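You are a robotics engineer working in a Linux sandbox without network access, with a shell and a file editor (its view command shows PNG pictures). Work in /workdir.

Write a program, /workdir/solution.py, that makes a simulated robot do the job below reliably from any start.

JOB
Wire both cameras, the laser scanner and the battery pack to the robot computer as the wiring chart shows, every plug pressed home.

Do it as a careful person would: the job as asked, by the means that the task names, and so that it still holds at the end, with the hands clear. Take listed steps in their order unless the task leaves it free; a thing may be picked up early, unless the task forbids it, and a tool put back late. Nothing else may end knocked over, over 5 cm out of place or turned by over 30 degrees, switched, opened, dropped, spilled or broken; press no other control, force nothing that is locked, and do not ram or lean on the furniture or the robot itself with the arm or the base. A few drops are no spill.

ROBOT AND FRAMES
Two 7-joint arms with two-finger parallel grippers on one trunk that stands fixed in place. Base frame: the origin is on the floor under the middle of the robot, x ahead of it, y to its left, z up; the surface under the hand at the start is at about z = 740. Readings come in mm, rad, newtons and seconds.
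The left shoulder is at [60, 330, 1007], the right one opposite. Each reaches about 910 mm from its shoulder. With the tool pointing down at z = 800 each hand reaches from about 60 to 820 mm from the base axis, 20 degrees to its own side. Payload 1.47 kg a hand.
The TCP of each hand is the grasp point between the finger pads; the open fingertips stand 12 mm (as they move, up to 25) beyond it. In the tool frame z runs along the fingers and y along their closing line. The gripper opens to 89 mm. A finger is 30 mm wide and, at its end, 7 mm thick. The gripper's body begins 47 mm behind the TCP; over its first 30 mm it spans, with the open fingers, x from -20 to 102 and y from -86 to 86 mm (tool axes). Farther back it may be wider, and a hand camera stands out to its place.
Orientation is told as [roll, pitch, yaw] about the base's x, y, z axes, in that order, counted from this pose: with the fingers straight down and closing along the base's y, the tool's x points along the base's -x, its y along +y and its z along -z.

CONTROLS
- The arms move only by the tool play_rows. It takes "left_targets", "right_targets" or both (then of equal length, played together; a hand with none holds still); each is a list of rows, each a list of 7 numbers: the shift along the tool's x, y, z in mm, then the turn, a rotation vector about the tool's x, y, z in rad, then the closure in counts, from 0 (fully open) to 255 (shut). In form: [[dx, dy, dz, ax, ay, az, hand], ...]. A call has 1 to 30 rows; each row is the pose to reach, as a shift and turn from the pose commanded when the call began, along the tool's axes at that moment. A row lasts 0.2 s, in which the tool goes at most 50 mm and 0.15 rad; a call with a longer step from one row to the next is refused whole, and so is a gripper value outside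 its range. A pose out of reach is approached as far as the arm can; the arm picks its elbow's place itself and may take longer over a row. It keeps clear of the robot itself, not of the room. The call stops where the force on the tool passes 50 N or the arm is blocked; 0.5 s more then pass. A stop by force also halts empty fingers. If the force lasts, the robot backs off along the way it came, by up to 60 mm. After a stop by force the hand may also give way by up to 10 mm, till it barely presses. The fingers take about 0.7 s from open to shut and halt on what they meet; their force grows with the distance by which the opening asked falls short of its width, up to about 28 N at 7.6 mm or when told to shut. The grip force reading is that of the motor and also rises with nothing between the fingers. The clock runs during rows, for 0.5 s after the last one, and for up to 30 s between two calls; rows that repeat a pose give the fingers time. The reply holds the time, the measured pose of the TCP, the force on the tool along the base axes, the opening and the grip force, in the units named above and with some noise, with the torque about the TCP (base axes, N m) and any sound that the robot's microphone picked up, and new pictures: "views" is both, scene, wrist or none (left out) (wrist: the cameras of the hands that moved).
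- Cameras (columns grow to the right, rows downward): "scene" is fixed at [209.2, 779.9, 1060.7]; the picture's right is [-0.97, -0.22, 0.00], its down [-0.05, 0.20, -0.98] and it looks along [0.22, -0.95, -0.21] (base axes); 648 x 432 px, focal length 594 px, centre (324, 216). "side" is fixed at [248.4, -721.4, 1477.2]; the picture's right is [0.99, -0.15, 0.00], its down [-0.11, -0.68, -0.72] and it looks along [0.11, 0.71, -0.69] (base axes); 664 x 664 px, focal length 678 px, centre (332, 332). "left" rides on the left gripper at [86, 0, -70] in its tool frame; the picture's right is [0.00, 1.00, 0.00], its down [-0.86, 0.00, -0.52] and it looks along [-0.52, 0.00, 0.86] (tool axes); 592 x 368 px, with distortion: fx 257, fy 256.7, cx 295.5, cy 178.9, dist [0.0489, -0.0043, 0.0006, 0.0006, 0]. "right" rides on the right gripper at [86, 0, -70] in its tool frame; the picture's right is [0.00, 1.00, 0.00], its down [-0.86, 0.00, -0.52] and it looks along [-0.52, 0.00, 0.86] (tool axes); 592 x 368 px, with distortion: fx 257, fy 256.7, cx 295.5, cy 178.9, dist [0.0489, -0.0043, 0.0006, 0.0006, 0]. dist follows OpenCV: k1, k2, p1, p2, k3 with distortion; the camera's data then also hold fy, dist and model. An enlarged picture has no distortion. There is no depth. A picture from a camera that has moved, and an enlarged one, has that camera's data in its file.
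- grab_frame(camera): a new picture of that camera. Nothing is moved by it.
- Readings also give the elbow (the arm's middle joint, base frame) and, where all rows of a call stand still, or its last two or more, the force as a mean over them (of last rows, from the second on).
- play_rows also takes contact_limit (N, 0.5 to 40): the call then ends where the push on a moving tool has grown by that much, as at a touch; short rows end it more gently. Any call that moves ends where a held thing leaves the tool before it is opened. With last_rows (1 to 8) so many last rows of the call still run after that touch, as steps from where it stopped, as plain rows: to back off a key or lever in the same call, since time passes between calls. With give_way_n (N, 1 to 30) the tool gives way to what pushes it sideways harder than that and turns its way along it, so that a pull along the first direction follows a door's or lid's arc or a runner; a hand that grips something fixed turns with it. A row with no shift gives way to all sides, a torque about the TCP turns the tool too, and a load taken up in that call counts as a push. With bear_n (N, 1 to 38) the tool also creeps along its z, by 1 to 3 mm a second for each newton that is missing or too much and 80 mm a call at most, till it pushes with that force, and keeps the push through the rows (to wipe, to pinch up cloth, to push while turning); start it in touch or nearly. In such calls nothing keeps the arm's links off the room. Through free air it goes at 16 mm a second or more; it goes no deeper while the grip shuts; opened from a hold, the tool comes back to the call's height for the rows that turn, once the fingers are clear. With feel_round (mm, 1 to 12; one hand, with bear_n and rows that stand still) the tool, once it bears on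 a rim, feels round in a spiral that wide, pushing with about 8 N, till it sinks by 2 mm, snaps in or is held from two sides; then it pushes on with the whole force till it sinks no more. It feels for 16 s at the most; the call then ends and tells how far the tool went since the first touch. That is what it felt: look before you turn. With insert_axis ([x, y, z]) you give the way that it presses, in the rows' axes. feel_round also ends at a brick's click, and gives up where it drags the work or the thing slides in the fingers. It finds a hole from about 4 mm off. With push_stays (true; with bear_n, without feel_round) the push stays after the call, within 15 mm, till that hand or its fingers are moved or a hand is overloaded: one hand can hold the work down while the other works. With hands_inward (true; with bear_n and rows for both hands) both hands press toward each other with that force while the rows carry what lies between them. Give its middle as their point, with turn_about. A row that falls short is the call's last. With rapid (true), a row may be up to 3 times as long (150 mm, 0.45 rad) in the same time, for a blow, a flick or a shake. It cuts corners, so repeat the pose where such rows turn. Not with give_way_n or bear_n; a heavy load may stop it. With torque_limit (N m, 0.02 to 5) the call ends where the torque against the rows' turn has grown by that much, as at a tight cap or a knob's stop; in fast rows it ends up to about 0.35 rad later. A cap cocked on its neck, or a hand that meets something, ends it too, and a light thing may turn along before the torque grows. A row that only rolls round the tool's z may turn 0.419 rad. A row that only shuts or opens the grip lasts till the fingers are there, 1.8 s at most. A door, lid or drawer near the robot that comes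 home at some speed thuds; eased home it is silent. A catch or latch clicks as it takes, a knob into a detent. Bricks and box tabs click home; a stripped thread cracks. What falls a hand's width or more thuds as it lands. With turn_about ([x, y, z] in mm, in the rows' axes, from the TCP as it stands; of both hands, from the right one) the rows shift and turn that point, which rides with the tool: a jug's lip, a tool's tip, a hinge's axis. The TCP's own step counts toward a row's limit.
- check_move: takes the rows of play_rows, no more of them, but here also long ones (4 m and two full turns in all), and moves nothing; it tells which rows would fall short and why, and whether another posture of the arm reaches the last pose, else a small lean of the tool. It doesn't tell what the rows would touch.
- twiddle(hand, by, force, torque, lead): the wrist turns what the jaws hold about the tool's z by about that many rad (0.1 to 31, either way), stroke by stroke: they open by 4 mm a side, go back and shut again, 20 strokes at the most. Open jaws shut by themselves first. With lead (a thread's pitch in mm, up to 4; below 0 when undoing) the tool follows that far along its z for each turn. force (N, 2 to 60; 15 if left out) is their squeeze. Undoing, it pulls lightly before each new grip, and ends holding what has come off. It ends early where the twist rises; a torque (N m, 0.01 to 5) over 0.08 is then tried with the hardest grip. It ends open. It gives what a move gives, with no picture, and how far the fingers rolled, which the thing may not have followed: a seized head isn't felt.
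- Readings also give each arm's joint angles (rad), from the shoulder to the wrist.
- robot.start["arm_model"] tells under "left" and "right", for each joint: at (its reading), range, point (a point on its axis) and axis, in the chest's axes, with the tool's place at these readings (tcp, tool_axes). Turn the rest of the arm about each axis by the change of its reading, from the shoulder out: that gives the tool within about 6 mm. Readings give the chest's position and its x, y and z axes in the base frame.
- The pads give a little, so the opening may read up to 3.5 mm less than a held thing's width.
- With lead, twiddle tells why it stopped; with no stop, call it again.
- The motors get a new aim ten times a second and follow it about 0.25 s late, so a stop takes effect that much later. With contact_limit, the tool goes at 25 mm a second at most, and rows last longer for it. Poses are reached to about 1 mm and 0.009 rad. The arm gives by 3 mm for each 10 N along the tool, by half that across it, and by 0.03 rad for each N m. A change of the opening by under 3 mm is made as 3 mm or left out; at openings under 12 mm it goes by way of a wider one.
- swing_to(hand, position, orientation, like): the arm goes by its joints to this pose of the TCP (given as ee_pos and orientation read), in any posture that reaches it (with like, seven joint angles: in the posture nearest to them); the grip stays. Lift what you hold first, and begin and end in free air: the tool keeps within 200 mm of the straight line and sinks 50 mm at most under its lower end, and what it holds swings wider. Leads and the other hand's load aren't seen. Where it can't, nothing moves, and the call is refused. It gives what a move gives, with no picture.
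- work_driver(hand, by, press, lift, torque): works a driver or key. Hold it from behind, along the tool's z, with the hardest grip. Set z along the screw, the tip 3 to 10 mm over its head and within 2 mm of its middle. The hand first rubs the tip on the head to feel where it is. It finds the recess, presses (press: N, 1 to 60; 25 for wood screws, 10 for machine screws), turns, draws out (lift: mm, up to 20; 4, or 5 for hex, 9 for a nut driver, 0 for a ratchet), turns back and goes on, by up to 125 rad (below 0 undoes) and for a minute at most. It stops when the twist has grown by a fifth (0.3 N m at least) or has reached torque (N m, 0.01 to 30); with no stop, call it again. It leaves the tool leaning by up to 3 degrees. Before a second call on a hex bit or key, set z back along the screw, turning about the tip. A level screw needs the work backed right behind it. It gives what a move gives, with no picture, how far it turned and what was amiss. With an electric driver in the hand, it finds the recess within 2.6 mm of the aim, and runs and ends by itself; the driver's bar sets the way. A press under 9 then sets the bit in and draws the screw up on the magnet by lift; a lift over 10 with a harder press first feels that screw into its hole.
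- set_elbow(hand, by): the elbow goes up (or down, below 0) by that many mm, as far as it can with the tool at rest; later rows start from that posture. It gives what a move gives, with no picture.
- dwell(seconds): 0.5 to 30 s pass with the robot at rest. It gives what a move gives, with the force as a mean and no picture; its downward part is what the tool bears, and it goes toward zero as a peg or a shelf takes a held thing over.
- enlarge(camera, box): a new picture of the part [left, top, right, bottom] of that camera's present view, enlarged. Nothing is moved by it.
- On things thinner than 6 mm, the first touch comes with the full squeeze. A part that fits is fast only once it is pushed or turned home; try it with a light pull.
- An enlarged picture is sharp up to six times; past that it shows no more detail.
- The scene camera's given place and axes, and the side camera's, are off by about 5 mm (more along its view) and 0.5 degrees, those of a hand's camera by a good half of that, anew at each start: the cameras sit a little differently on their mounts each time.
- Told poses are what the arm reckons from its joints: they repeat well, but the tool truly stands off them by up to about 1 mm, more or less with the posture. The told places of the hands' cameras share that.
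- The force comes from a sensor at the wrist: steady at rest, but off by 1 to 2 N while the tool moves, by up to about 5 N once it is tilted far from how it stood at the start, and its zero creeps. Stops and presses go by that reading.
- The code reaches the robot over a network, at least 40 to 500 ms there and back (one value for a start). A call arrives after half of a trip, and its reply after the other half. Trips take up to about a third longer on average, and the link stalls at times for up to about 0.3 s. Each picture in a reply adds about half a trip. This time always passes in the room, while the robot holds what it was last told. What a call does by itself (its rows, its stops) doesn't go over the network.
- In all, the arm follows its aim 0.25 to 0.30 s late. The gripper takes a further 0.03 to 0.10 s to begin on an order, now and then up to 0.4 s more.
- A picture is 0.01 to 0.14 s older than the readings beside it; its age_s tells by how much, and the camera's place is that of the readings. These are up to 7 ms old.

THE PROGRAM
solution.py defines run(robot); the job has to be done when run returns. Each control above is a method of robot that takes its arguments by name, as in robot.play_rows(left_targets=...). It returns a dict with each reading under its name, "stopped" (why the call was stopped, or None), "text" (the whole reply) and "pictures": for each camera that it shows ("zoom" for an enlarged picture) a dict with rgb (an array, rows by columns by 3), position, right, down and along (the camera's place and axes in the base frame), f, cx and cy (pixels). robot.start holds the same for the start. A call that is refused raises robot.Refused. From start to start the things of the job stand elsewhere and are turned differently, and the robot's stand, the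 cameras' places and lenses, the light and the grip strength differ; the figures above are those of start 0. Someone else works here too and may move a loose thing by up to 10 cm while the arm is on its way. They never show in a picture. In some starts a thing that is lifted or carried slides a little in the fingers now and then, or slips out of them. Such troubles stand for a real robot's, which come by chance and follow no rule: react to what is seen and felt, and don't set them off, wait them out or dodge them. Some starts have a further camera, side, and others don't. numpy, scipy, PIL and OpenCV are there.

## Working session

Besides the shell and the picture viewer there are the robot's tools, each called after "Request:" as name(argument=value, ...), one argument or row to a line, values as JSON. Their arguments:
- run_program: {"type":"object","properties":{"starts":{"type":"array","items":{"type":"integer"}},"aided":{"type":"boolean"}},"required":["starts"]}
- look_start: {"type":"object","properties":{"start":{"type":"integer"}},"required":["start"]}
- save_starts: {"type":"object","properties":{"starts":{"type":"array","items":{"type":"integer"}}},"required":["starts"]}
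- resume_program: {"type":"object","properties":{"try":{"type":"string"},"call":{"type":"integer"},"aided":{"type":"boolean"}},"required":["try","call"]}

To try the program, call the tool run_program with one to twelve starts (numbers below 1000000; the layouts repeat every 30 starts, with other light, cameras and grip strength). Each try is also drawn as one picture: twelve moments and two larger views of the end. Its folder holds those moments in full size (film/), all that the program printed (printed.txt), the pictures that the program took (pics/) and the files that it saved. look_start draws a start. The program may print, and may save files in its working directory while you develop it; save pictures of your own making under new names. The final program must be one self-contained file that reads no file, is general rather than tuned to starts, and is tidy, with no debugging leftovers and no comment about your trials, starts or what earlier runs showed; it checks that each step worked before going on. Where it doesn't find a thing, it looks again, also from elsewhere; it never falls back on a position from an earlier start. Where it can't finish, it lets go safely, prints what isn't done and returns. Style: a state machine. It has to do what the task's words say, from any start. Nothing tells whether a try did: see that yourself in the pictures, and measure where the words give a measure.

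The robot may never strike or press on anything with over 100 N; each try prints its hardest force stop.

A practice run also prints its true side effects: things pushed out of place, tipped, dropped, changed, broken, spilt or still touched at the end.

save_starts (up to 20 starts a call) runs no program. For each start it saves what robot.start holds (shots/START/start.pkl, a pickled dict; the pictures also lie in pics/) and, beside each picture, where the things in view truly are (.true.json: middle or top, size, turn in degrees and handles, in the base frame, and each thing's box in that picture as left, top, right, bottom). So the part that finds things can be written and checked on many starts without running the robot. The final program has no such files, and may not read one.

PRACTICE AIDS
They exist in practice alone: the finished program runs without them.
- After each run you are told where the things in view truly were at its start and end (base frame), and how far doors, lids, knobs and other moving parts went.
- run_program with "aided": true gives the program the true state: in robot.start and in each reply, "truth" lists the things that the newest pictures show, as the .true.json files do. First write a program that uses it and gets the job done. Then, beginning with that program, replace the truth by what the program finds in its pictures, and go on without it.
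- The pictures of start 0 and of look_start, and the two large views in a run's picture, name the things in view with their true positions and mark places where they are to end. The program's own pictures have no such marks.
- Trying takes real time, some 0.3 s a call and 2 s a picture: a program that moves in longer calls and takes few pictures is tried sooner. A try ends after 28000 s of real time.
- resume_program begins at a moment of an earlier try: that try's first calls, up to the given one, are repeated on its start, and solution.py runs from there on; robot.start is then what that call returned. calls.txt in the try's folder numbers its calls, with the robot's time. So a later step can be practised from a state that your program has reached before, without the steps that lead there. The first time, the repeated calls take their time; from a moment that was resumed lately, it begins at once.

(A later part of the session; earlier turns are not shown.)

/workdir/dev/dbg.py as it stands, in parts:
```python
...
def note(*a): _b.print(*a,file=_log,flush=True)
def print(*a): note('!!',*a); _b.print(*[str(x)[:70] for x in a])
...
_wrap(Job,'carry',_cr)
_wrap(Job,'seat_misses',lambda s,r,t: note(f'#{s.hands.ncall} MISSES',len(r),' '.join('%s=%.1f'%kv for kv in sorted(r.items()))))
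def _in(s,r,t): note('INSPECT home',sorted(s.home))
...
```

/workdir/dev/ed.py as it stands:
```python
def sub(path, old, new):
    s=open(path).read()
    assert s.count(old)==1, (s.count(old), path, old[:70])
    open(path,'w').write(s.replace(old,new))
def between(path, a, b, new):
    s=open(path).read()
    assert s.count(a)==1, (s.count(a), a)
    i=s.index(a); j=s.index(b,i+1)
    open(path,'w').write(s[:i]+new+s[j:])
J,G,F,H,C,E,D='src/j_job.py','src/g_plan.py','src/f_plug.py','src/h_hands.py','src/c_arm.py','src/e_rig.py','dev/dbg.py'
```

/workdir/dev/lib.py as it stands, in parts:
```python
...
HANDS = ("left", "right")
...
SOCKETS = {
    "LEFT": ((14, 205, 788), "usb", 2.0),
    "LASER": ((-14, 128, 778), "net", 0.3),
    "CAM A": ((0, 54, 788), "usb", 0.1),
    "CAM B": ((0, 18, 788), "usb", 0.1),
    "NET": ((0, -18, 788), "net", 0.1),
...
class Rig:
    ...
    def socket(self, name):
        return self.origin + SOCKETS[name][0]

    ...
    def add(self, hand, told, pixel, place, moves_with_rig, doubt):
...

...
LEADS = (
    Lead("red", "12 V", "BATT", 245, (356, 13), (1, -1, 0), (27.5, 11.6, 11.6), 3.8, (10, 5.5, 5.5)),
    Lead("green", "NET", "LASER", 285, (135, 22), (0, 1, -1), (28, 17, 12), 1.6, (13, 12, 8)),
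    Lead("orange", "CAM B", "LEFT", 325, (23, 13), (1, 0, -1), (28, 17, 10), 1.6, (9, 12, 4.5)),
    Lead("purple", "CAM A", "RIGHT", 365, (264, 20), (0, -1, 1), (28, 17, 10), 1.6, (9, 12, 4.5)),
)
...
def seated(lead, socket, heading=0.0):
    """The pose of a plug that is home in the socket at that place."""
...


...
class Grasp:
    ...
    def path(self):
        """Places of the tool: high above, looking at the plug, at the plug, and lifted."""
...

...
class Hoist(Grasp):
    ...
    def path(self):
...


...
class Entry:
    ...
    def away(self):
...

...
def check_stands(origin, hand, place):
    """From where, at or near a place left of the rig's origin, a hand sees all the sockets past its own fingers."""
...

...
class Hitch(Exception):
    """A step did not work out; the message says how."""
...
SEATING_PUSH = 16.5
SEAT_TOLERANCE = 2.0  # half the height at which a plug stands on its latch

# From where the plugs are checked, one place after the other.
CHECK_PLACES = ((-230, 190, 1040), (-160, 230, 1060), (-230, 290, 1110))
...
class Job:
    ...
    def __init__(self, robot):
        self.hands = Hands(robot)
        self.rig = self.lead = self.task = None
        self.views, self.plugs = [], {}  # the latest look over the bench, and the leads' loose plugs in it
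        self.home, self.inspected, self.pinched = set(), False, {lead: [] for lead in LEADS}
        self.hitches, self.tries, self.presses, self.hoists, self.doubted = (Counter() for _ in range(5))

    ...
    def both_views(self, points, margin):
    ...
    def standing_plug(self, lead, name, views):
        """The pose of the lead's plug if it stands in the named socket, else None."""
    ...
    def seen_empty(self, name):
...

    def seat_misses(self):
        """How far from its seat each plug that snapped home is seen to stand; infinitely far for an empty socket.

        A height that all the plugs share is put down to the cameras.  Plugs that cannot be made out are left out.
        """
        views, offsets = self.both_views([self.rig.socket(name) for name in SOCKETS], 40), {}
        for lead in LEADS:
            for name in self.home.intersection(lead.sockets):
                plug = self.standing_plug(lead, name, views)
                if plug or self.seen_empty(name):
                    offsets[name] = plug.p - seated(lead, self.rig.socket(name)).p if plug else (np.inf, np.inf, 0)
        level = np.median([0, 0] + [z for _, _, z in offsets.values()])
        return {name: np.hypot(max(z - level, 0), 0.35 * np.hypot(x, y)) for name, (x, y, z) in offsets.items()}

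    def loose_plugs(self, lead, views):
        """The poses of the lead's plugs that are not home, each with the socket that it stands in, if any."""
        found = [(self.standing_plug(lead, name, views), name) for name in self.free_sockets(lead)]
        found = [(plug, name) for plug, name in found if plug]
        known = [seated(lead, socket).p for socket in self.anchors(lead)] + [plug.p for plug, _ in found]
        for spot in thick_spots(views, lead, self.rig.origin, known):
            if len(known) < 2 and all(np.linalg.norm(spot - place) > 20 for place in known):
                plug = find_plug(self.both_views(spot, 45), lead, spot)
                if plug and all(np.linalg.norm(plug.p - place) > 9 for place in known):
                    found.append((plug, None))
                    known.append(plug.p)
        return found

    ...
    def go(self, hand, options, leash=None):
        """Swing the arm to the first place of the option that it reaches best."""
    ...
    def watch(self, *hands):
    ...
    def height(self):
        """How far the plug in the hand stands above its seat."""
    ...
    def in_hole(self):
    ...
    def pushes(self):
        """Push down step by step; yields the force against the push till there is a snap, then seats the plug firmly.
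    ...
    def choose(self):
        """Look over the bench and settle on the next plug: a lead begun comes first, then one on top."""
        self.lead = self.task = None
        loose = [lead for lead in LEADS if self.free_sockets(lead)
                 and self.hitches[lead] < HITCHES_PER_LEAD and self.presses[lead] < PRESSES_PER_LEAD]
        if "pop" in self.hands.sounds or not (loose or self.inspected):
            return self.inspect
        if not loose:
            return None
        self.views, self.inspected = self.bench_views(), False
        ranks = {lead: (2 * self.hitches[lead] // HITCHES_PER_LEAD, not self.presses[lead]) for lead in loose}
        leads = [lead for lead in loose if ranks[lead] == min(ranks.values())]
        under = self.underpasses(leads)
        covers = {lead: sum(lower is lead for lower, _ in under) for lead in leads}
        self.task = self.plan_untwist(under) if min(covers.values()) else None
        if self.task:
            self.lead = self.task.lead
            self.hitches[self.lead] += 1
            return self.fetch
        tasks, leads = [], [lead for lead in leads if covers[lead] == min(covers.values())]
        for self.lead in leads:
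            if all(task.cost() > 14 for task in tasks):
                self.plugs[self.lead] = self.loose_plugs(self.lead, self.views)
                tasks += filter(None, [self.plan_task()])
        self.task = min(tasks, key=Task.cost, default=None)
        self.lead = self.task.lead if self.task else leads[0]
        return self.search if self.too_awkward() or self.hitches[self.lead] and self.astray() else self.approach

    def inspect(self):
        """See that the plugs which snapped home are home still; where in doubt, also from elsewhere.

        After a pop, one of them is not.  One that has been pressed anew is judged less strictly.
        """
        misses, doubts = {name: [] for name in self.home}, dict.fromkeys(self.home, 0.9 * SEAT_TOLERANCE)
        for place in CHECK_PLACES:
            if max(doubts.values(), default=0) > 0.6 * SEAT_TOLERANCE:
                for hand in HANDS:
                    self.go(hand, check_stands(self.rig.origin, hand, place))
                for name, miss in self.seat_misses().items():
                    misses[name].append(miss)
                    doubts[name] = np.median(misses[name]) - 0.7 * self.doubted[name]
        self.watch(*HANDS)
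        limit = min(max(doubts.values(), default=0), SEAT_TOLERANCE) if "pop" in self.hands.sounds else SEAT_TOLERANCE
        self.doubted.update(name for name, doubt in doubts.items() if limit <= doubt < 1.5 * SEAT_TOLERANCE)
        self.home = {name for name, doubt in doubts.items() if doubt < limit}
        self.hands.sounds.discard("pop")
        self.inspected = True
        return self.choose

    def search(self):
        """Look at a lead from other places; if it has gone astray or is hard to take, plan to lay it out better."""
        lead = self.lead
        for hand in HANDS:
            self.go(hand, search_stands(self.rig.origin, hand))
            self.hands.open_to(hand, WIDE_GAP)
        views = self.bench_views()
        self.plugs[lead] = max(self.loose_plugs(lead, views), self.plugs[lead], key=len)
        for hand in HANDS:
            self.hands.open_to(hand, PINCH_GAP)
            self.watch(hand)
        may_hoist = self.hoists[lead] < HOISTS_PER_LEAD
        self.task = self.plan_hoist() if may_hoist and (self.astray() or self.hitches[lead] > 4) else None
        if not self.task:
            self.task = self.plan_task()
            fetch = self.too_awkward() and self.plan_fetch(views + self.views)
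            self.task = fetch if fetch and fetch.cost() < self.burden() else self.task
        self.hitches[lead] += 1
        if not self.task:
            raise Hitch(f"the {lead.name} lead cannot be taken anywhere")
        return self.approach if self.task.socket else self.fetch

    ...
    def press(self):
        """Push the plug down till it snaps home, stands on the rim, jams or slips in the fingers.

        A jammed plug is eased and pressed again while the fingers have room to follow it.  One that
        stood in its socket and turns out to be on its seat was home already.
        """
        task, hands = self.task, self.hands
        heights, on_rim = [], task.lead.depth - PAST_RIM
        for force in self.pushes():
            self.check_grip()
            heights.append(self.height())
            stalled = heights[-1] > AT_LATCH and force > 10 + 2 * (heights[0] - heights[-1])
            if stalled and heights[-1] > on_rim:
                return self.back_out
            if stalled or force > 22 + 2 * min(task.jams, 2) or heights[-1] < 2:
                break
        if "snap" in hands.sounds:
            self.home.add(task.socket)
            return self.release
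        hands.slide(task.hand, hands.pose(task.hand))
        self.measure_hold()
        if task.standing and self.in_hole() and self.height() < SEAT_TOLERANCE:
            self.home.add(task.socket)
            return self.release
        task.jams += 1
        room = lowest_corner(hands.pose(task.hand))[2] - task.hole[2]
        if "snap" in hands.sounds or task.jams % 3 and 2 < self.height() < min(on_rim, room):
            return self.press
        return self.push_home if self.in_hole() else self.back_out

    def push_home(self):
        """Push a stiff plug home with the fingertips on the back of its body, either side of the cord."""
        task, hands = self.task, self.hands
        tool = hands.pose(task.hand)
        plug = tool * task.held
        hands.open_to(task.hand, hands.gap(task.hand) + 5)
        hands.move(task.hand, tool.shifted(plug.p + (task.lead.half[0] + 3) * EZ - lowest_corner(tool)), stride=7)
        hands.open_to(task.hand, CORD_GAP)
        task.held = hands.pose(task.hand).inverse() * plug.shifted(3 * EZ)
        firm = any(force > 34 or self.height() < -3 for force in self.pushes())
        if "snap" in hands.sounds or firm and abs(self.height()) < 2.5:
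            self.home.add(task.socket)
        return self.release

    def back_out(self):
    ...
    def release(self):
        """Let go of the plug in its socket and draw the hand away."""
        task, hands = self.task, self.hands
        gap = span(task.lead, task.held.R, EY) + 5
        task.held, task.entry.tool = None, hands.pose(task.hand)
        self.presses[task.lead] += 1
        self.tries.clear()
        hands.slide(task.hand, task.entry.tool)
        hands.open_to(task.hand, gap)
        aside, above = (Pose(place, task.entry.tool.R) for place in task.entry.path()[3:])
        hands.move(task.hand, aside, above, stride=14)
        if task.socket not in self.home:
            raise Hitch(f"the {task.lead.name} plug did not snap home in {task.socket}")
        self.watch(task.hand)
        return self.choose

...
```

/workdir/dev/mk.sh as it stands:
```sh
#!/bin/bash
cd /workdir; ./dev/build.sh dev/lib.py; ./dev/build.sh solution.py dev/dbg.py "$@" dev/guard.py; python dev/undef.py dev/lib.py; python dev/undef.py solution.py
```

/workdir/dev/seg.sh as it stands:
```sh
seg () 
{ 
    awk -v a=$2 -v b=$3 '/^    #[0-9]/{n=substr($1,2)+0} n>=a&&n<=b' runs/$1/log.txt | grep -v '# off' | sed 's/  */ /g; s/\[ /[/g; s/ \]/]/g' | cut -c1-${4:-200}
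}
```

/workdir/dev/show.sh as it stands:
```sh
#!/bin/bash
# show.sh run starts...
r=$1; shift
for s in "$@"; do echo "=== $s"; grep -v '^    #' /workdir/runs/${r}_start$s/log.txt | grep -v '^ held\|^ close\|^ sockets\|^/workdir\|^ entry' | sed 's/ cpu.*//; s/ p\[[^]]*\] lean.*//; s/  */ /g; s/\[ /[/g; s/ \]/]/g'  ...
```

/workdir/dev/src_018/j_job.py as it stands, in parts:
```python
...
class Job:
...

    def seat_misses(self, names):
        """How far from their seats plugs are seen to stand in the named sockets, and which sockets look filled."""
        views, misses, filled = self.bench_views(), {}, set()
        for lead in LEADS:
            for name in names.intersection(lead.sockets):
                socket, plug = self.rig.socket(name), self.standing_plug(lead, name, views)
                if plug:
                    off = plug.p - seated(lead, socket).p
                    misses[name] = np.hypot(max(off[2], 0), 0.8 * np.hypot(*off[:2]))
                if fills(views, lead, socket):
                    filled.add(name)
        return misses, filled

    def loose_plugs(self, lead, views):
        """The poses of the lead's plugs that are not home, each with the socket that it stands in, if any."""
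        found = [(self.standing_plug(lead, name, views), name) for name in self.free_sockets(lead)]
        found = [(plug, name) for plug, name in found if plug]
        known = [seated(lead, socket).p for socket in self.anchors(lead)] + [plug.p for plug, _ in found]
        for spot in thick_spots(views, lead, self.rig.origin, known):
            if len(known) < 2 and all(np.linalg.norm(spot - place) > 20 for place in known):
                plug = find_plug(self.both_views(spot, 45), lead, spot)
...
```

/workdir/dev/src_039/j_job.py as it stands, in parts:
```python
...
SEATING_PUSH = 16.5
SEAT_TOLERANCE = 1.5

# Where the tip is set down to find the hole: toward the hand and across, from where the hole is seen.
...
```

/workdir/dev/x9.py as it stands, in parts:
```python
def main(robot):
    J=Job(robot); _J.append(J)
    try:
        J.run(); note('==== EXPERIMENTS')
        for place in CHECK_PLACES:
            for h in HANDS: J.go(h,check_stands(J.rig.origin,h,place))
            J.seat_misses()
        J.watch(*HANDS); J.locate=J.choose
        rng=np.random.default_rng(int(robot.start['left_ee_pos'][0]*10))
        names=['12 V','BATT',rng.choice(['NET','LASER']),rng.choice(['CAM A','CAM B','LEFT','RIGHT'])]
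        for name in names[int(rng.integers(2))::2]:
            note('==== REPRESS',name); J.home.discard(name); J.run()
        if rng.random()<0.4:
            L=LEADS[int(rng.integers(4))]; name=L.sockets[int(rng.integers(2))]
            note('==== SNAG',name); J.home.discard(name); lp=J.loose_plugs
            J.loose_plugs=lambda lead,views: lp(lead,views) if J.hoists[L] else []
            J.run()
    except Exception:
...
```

```bash
cd /workdir && python - <<'E'
import sys; sys.path.insert(0,'dev')
from ed import *
sub(J,"SEAT_TOLERANCE = 2.0  # half the height at which a plug stands on its latch\n","SEAT_TOLERANCE = 1.5\n")
sub(J,'''        A jammed plug is eased and pressed again while the fingers have room to follow it.  One that
        stood in its socket and turns out to be on its seat was home already.
''','''        A jammed plug is eased and pressed again while the fingers have room to follow it.
''')
sub(J,'''        if task.standing and self.in_hole() and self.height() < SEAT_TOLERANCE:
            self.home.add(task.socket)
            return self.release
''','')
sub(J,'''        if "snap" in hands.sounds:
            self.home.add(task.socket)
            return self.release
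''','''        if "snap" in hands.sounds:
            return self.release
''')
sub(J,'''        firm = any(force > 34 or self.height() < -3 for force in self.pushes())
        if "snap" in hands.sounds or firm and abs(self.height()) < 2.5:
            self.home.add(task.socket)
        return self.release
''','''        for force in self.pushes():
            if force > 34 or self.height() < -3:
                break
        return self.release
''')
sub(J,'''        """Let go of the plug in its socket and draw the hand away."""
        task, hands = self.task, self.hands
''','''        """Let go of the plug in its socket and draw the hand away; without a snap, it is to be looked at."""
        task, hands = self.task, self.hands
        (self.home if "snap" in hands.sounds else self.unsure).add(task.socket)
''')
sub(J,'''        if task.socket not in self.home:
            raise Hitch(f"the {task.lead.name} plug did not snap home in {task.socket}")
''','')
sub(J,'''        self.home, self.inspected, self.pinched = set(), False, {lead: [] for lead in LEADS}
''','''        self.home, self.unsure = set(), set()  # sockets whose plug is home, and those where that is still to be seen
        self.inspected, self.pinched = False, {lead: [] for lead in LEADS}
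''')
sub(J,'''if "pop" in self.hands.sounds or not (loose or self.inspected):''','''if "pop" in self.hands.sounds or self.unsure or not (loose or self.inspected):''')
between(J,'    def seat_misses(self):','    def loose_plugs(','''    def seat_misses(self, names):
        """How far from their seats the plugs in the named sockets are seen to stand; infinitely far if one is empty.

        An offset that all the plugs share is put down to the cameras.  Plugs that cannot be made out are left out.
        """
        views, offsets, misses = self.both_views([self.rig.socket(name) for name in SOCKETS], 40), {}, {}
        for lead in LEADS:
            for name in names.intersection(lead.sockets):
                plug = self.standing_plug(lead, name, views)
                if plug:
                    offsets[name] = plug.p - seated(lead, self.rig.socket(name)).p
                elif self.seen_empty(name):
                    misses[name] = np.inf
        shared = np.median([np.zeros(3), np.zeros(3), *offsets.values()], 0)
        for name, offset in offsets.items():
            x, y, z = offset - shared
            misses[name] = np.hypot(max(z, 0), 0.35 * np.hypot(x, y))
        return misses

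''')
between(J,'    def inspect(self):','    def search(','''    def inspect(self):
        """See that the plugs which were pressed are home; where in doubt, also from elsewhere.

        After a pop, one of them is not.  One that has been pressed anew is judged less strictly.
        """
        doubts = dict.fromkeys(self.home, 0.9 * SEAT_TOLERANCE) | dict.fromkeys(self.unsure, np.inf)
        misses, self.unsure = {name: [] for name in doubts}, set()
        for place in CHECK_PLACES:
            if max(doubts.values(), default=0) > 0.7 * SEAT_TOLERANCE:
                for hand in HANDS:
                    self.go(hand, check_stands(self.rig.origin, hand, place))
                for name, miss in self.seat_misses(set(doubts)).items():
                    misses[name].append(miss)
                    doubts[name] = np.median(misses[name]) - 0.5 * self.doubted[name]
        limit = min(max(doubts.values(), default=0), SEAT_TOLERANCE) if "pop" in self.hands.sounds else SEAT_TOLERANCE
        self.doubted.update(name for name, doubt in doubts.items() if limit <= doubt < 1.5 * SEAT_TOLERANCE)
        self.home = {name for name, doubt in doubts.items() if doubt < limit}
        for name in doubts.keys() - self.home:
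            print(f"inspect: the plug in {name} is not home")
        self.hands.sounds.discard("pop")
        self.inspected = True
        self.watch(*HANDS)
        return self.choose

''')
sub(D,"lambda s,r,t: note(f'#{s.hands.ncall} MISSES'","lambda s,r,t,n: note(f'#{s.hands.ncall} MISSES'")
E
sed -i 's/J.seat_misses()/J.seat_misses(set(J.home))/' dev/x9.py; ./dev/mk.sh; . dev/seg.sh; seg 040_start129 643 647 230 | sed 's/ q\[[^]]*\]//' | cut -c1-190; grep -c 'heard: pop' runs/0[34]*_start*/log.txt | grep -v ':0'
```

```text
unused []
unused methods []
long []
 #644 swing l t827 p[362.3 122. 946.1] F[-0.5 0.6 0.2] M[-11. -4. -5.] gap17.2 
 #645 swing l t828 p[330.9 113.9 850.2] F[-0.6 -0.4 0.3] M[4. -12. -7.] gap17.2 
 #646 play_ l t830 p[330.9 113.8 796.5] F[-0.5 0. -0.1] M[1. -7. -3.] gap17.2 
 #647 play_ l t832 p[331.4 113.5 771.8] F[-0.3 0.3 0.2] M[-3. -5. 0.] gap17.2 
#647 DONE lay_down
runs/030_start12/log.txt:3
runs/030_start17/log.txt:3
runs/030_start21/log.txt:3
runs/030_start3/log.txt:3
runs/030_start5/log.txt:3
runs/031_start94/log.txt:2
runs/031_start95/log.txt:3
runs/037_start122/log.txt:2
runs/038_start129/log.txt:1
runs/040_start116/log.txt:1
runs/040_start123/log.txt:4
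runs/040_start129/log.txt:1
runs/040_start132/log.txt:4
runs/040_start138/log.txt:4
runs/040_start141/log.txt:2
runs/040_start148/log.txt:2
```

```bash
cd /workdir && cat > /tmp/insp2.py <<'E'
import re,glob,sys,numpy as np
R={}
for f in sorted(glob.glob('runs/%s_start*/log.txt'%sys.argv[1])):
    cur=[]
    for l in open(f):
        if 'SNAG' in l: break
        if l.startswith('  standing'):
            m=re.match(r'\s+standing (\w+) (None|\[[^]]*\])',l)
            if m[2]!='None': cur.append((m[1],np.array(m[2][1:-1].split(),float)))
        elif 'MISSES' in l:
            sh=np.median([np.zeros(3)]*2+[v for _,v in cur],0)
            for n,v in cur:
                x,y,z=v-sh; R.setdefault(n,[]).append(np.hypot(max(z,0),.35*np.hypot(x,y)))
            cur=[]
        elif 'TASK' in l: cur=[]
for n,a in R.items(): print(n,len(a),np.percentile(a,[50,90,95,99,100]).round(2))
E
python /tmp/insp2.py 040; dev/show.sh 040 116 | grep -v '^ standing\|^ under\|MISSES' | head -36;  dev/show.sh 040 141 | grep -v '^ standing\|^ under\|MISSES\|^ plug' | sed '/EXPERI/,$d'
```

```text
red 134 [0.32 0.7  0.79 0.92 0.97]
green 121 [0.12 0.32 0.42 0.48 0.53]
orange 122 [0.14 0.39 0.47 0.72 0.73]
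purple 122 [0.15 0.42 0.58 0.66 0.78]
=== 116
UPPER [] of 4
 plug red p[-96.9 174. 745.9] d[2 100 0] roll-2 [0.75, 0.85] d001
 plug red p[-98.5 -117.4 745.8] d[3 -100 -1] roll2 [0.93, 0.92] d003
#32 TASK red 12 V right y-117 plan21.4 grasp13.8 (-1, 80)
 plug green p[-101.3 -211.6 745.7] d[23 -97 1] roll0 [0.93, 0.97] d005
 plug green p[-148.1 116.9 746.1] d[-15 99 1] roll-0 [0.7, 0.83] d007
#36 TASK green NET left y-212 plan5.5 grasp1.1 (1, 45)
 press 1 SNAP at [-0.1 -0. 2.3] 2.2@2 3.9@4 4.5@6 7.3@7 7.8@10 9.1@13 9.1@13 13.4@11 13.4@15 13.5@20 end [-0.5 0.] [1.2 -1.4]
 plug green p[-145.2 127.8 745.7] d[-98 22 0] roll0 [0.9, 0.86] d012
#76 TASK green LASER left y128 plan27.8 grasp21.9 (1, 55)
 plug green p[-144.6 127.7 745.8] d[-98 22 0] roll0 [0.88, 0.92] d014
#92 TASK green LASER left y128 plan27.5 grasp21.9 (1, 55)
#92 TASK green None left y128 plan1.5 grasp0.0 ()
#92 DONE search
#99 DONE fetch
#102 DONE lay_down
 plug green p[-167.4 11.8 747.3] d[-85 -53 2] roll-11 [0.78, 0.85] d016
#111 TASK green LASER left y12 plan5.7 grasp1.2 (1, 55)
!! align: the green plug is not in the hand
 noplug green [508.4 143.2 773.4] ['d020', 'd021']
#138 TASK green NONE
 noplug green [504.4 147.2 769.4] ['d024', 'd025']
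#159 TASK green NET left y-18 plan2.6 grasp0.1 (1, 45)
#159 DONE search
#171 DONE hoist
#175 DONE lay_down
 plug green p[-161.9 -145.8 747.9] d[-22 -98 0] roll-11 [0.91, 0.86] d030
 plug green p[-213.5 63.9 747.2] d[74 67 5] roll-3 [0.97, 0.99] d032
#186 TASK green LASER right y64 plan11.9 grasp1.2 (-1, 80)
 press 1 SNAP at [-0.4 -0.7 2.6] 3.3@0 4.7@4 5.5@6 8.3@6 9.0@8 9.3@12 9.8@14 9.9@18 14.4@13 14.4@18 end [-0.8 0.6] [1.6 0.7]
 plug green p[-163.1 127.7 746.2] d[-80 59 0] roll0 [0.65, 0.71] d037
#229 TASK green NET right y128 plan3.1 grasp0.0 (-1, 72)
 press 1 SNAP at [0.1 0.1 2.5] 2.5@2 3.8@4 6.4@3 7.5@6 8.2@9 8.6@12 8.7@15 13.3@11 13.3@18 end [-0.4 -0.] [0.8 0.2]
UPPER [] of 3
 plug red p[-97.1 174.2 747.] d[2 100 1] roll-2 [0.79, 0.86] d042
=== 141
UPPER [] of 4
#40 TASK red 12 V right y-151 plan19.9 grasp13.8 (-1, 80)
#44 TASK green LASER right y203 plan6.7 grasp1.1 (1, 35)
 press 1 SNAP at [0.2 -0.1 2.7] 2.6@2 3.3@4 6.4@4 6.5@5 7.1@8 7.8@10 8.3@12 8.9@15 13.2@12 13.1@17 end [0.3 0.1] [-0.1 0.8]
#83 TASK green NET right y-98 plan46.7 grasp26.3 (1, 45)
#100 TASK green NET right y-97 plan49.3 grasp25.2 (1, 45)
#100 TASK green None left y-97 plan3.1 grasp0.0 ()
#100 DONE search
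#108 DONE fetch
#111 DONE lay_down
#120 TASK green NET right y175 plan4.4 grasp1.2 (1, 55)
 press 1 SNAP at [-0.1 -0.3 3.2] 1.9@1 3.1@5 3.6@8 7.2@6 7.8@9 8.0@12 8.5@14 13.2@12 13.3@17 end [-0.2 -0.6] [0.3 0.4]
UPPER [] of 3
#163 TASK red 12 V right y-151 plan19.9 grasp13.8 (-1, 80)
#167 TASK orange CAM B right y-255 plan6.3 grasp0.1 (-1, 72)
 press 1 SNAP at [0.1 -0.2 2.9] 1.2@3 2.1@5 3.4@7 3.8@10 4.5@13 4.9@16 8.7@13 8.8@17 end [0.3 0.1] [-0.8 -0.1]
#209 TASK orange LEFT left y142 plan27.1 grasp2.5 (1, 35)
#226 TASK orange LEFT left y142 plan27.1 grasp2.5 (1, 35)
#226 TASK orange None right y142 plan2.3 grasp0.0 ()
#226 DONE search
#235 DONE fetch
#238 DONE lay_down
#248 TASK orange LEFT right y24 plan19.5 grasp4.0 (-1, 62)
 press 1 SNAP at [-0.1 0.6 2.2] 1.5@3 2.0@5 2.1@7 3.6@8 4.2@11 4.4@12 5.0@16 9.2@12 9.3@16 9.3@20 end [-0.1 0.1] [1.2 1.2]
UPPER [] of 2
#292 TASK red 12 V right y141 plan3.6 grasp0.7 (-1, 80)
 press 1 SNAP at [0.1 -0.1 2.8] 1.5@3 2.9@6 4.3@7 4.7@9 5.5@13 6.1@16 9.8@12 9.8@20 end [0.8 0.2] [0.5 0.7]
#331 TASK red BATT left y-170 plan26.2 grasp13.8 (-1, 80)
#348 TASK red BATT right y-171 plan23.0 grasp13.8 (-1, 80)
#348 TASK red None right y-171 plan3.1 grasp0.0 ()
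#348 DONE search
#357 DONE fetch
#361 DONE lay_down
#371 TASK red BATT right y-96 plan3.8 grasp0.7 (-1, 80)
 press 1 SNAP at [-0.1 -0. 2.6] 1.7@4 2.6@7 3.9@8 4.7@12 5.4@15 9.3@11 9.3@19 end [0.5 0.3] [-0.1 0.8]
#409 TASK purple RIGHT right y-286 plan14.3 grasp2.9 (1, 45)
 REFUSED right [0.21, -0.38, 0.3, 2.85, 0.93, 0.4, 2.07] [0.49, 0.09, 0.53, 2.72, 1.35, -0.69, 2.64]
 press 1 SNAP at [-0.1 0.2 2.7] 1.7@4 2.6@6 3.0@8 4.3@11 5.1@13 9.4@11 9.5@16 9.6@20 end [0.1 -0.1] [1.3 0.6]
#448 TASK purple CAM A right y37 plan2.7 grasp0.1 (-1, 72)
 press 1 SNAP at [0.3 -0.1 2.9] 1.5@4 2.4@6 2.9@9 4.0@9 4.5@12 5.2@15 9.2@13 9.1@17 end [0.3 -0.4] [1.2 0.2]
INSPECT home ['12 V', 'BATT', 'CAM A', 'CAM B', 'LASER', 'LEFT', 'NET', 'RIGHT']
!! All eight plugs are home.
```

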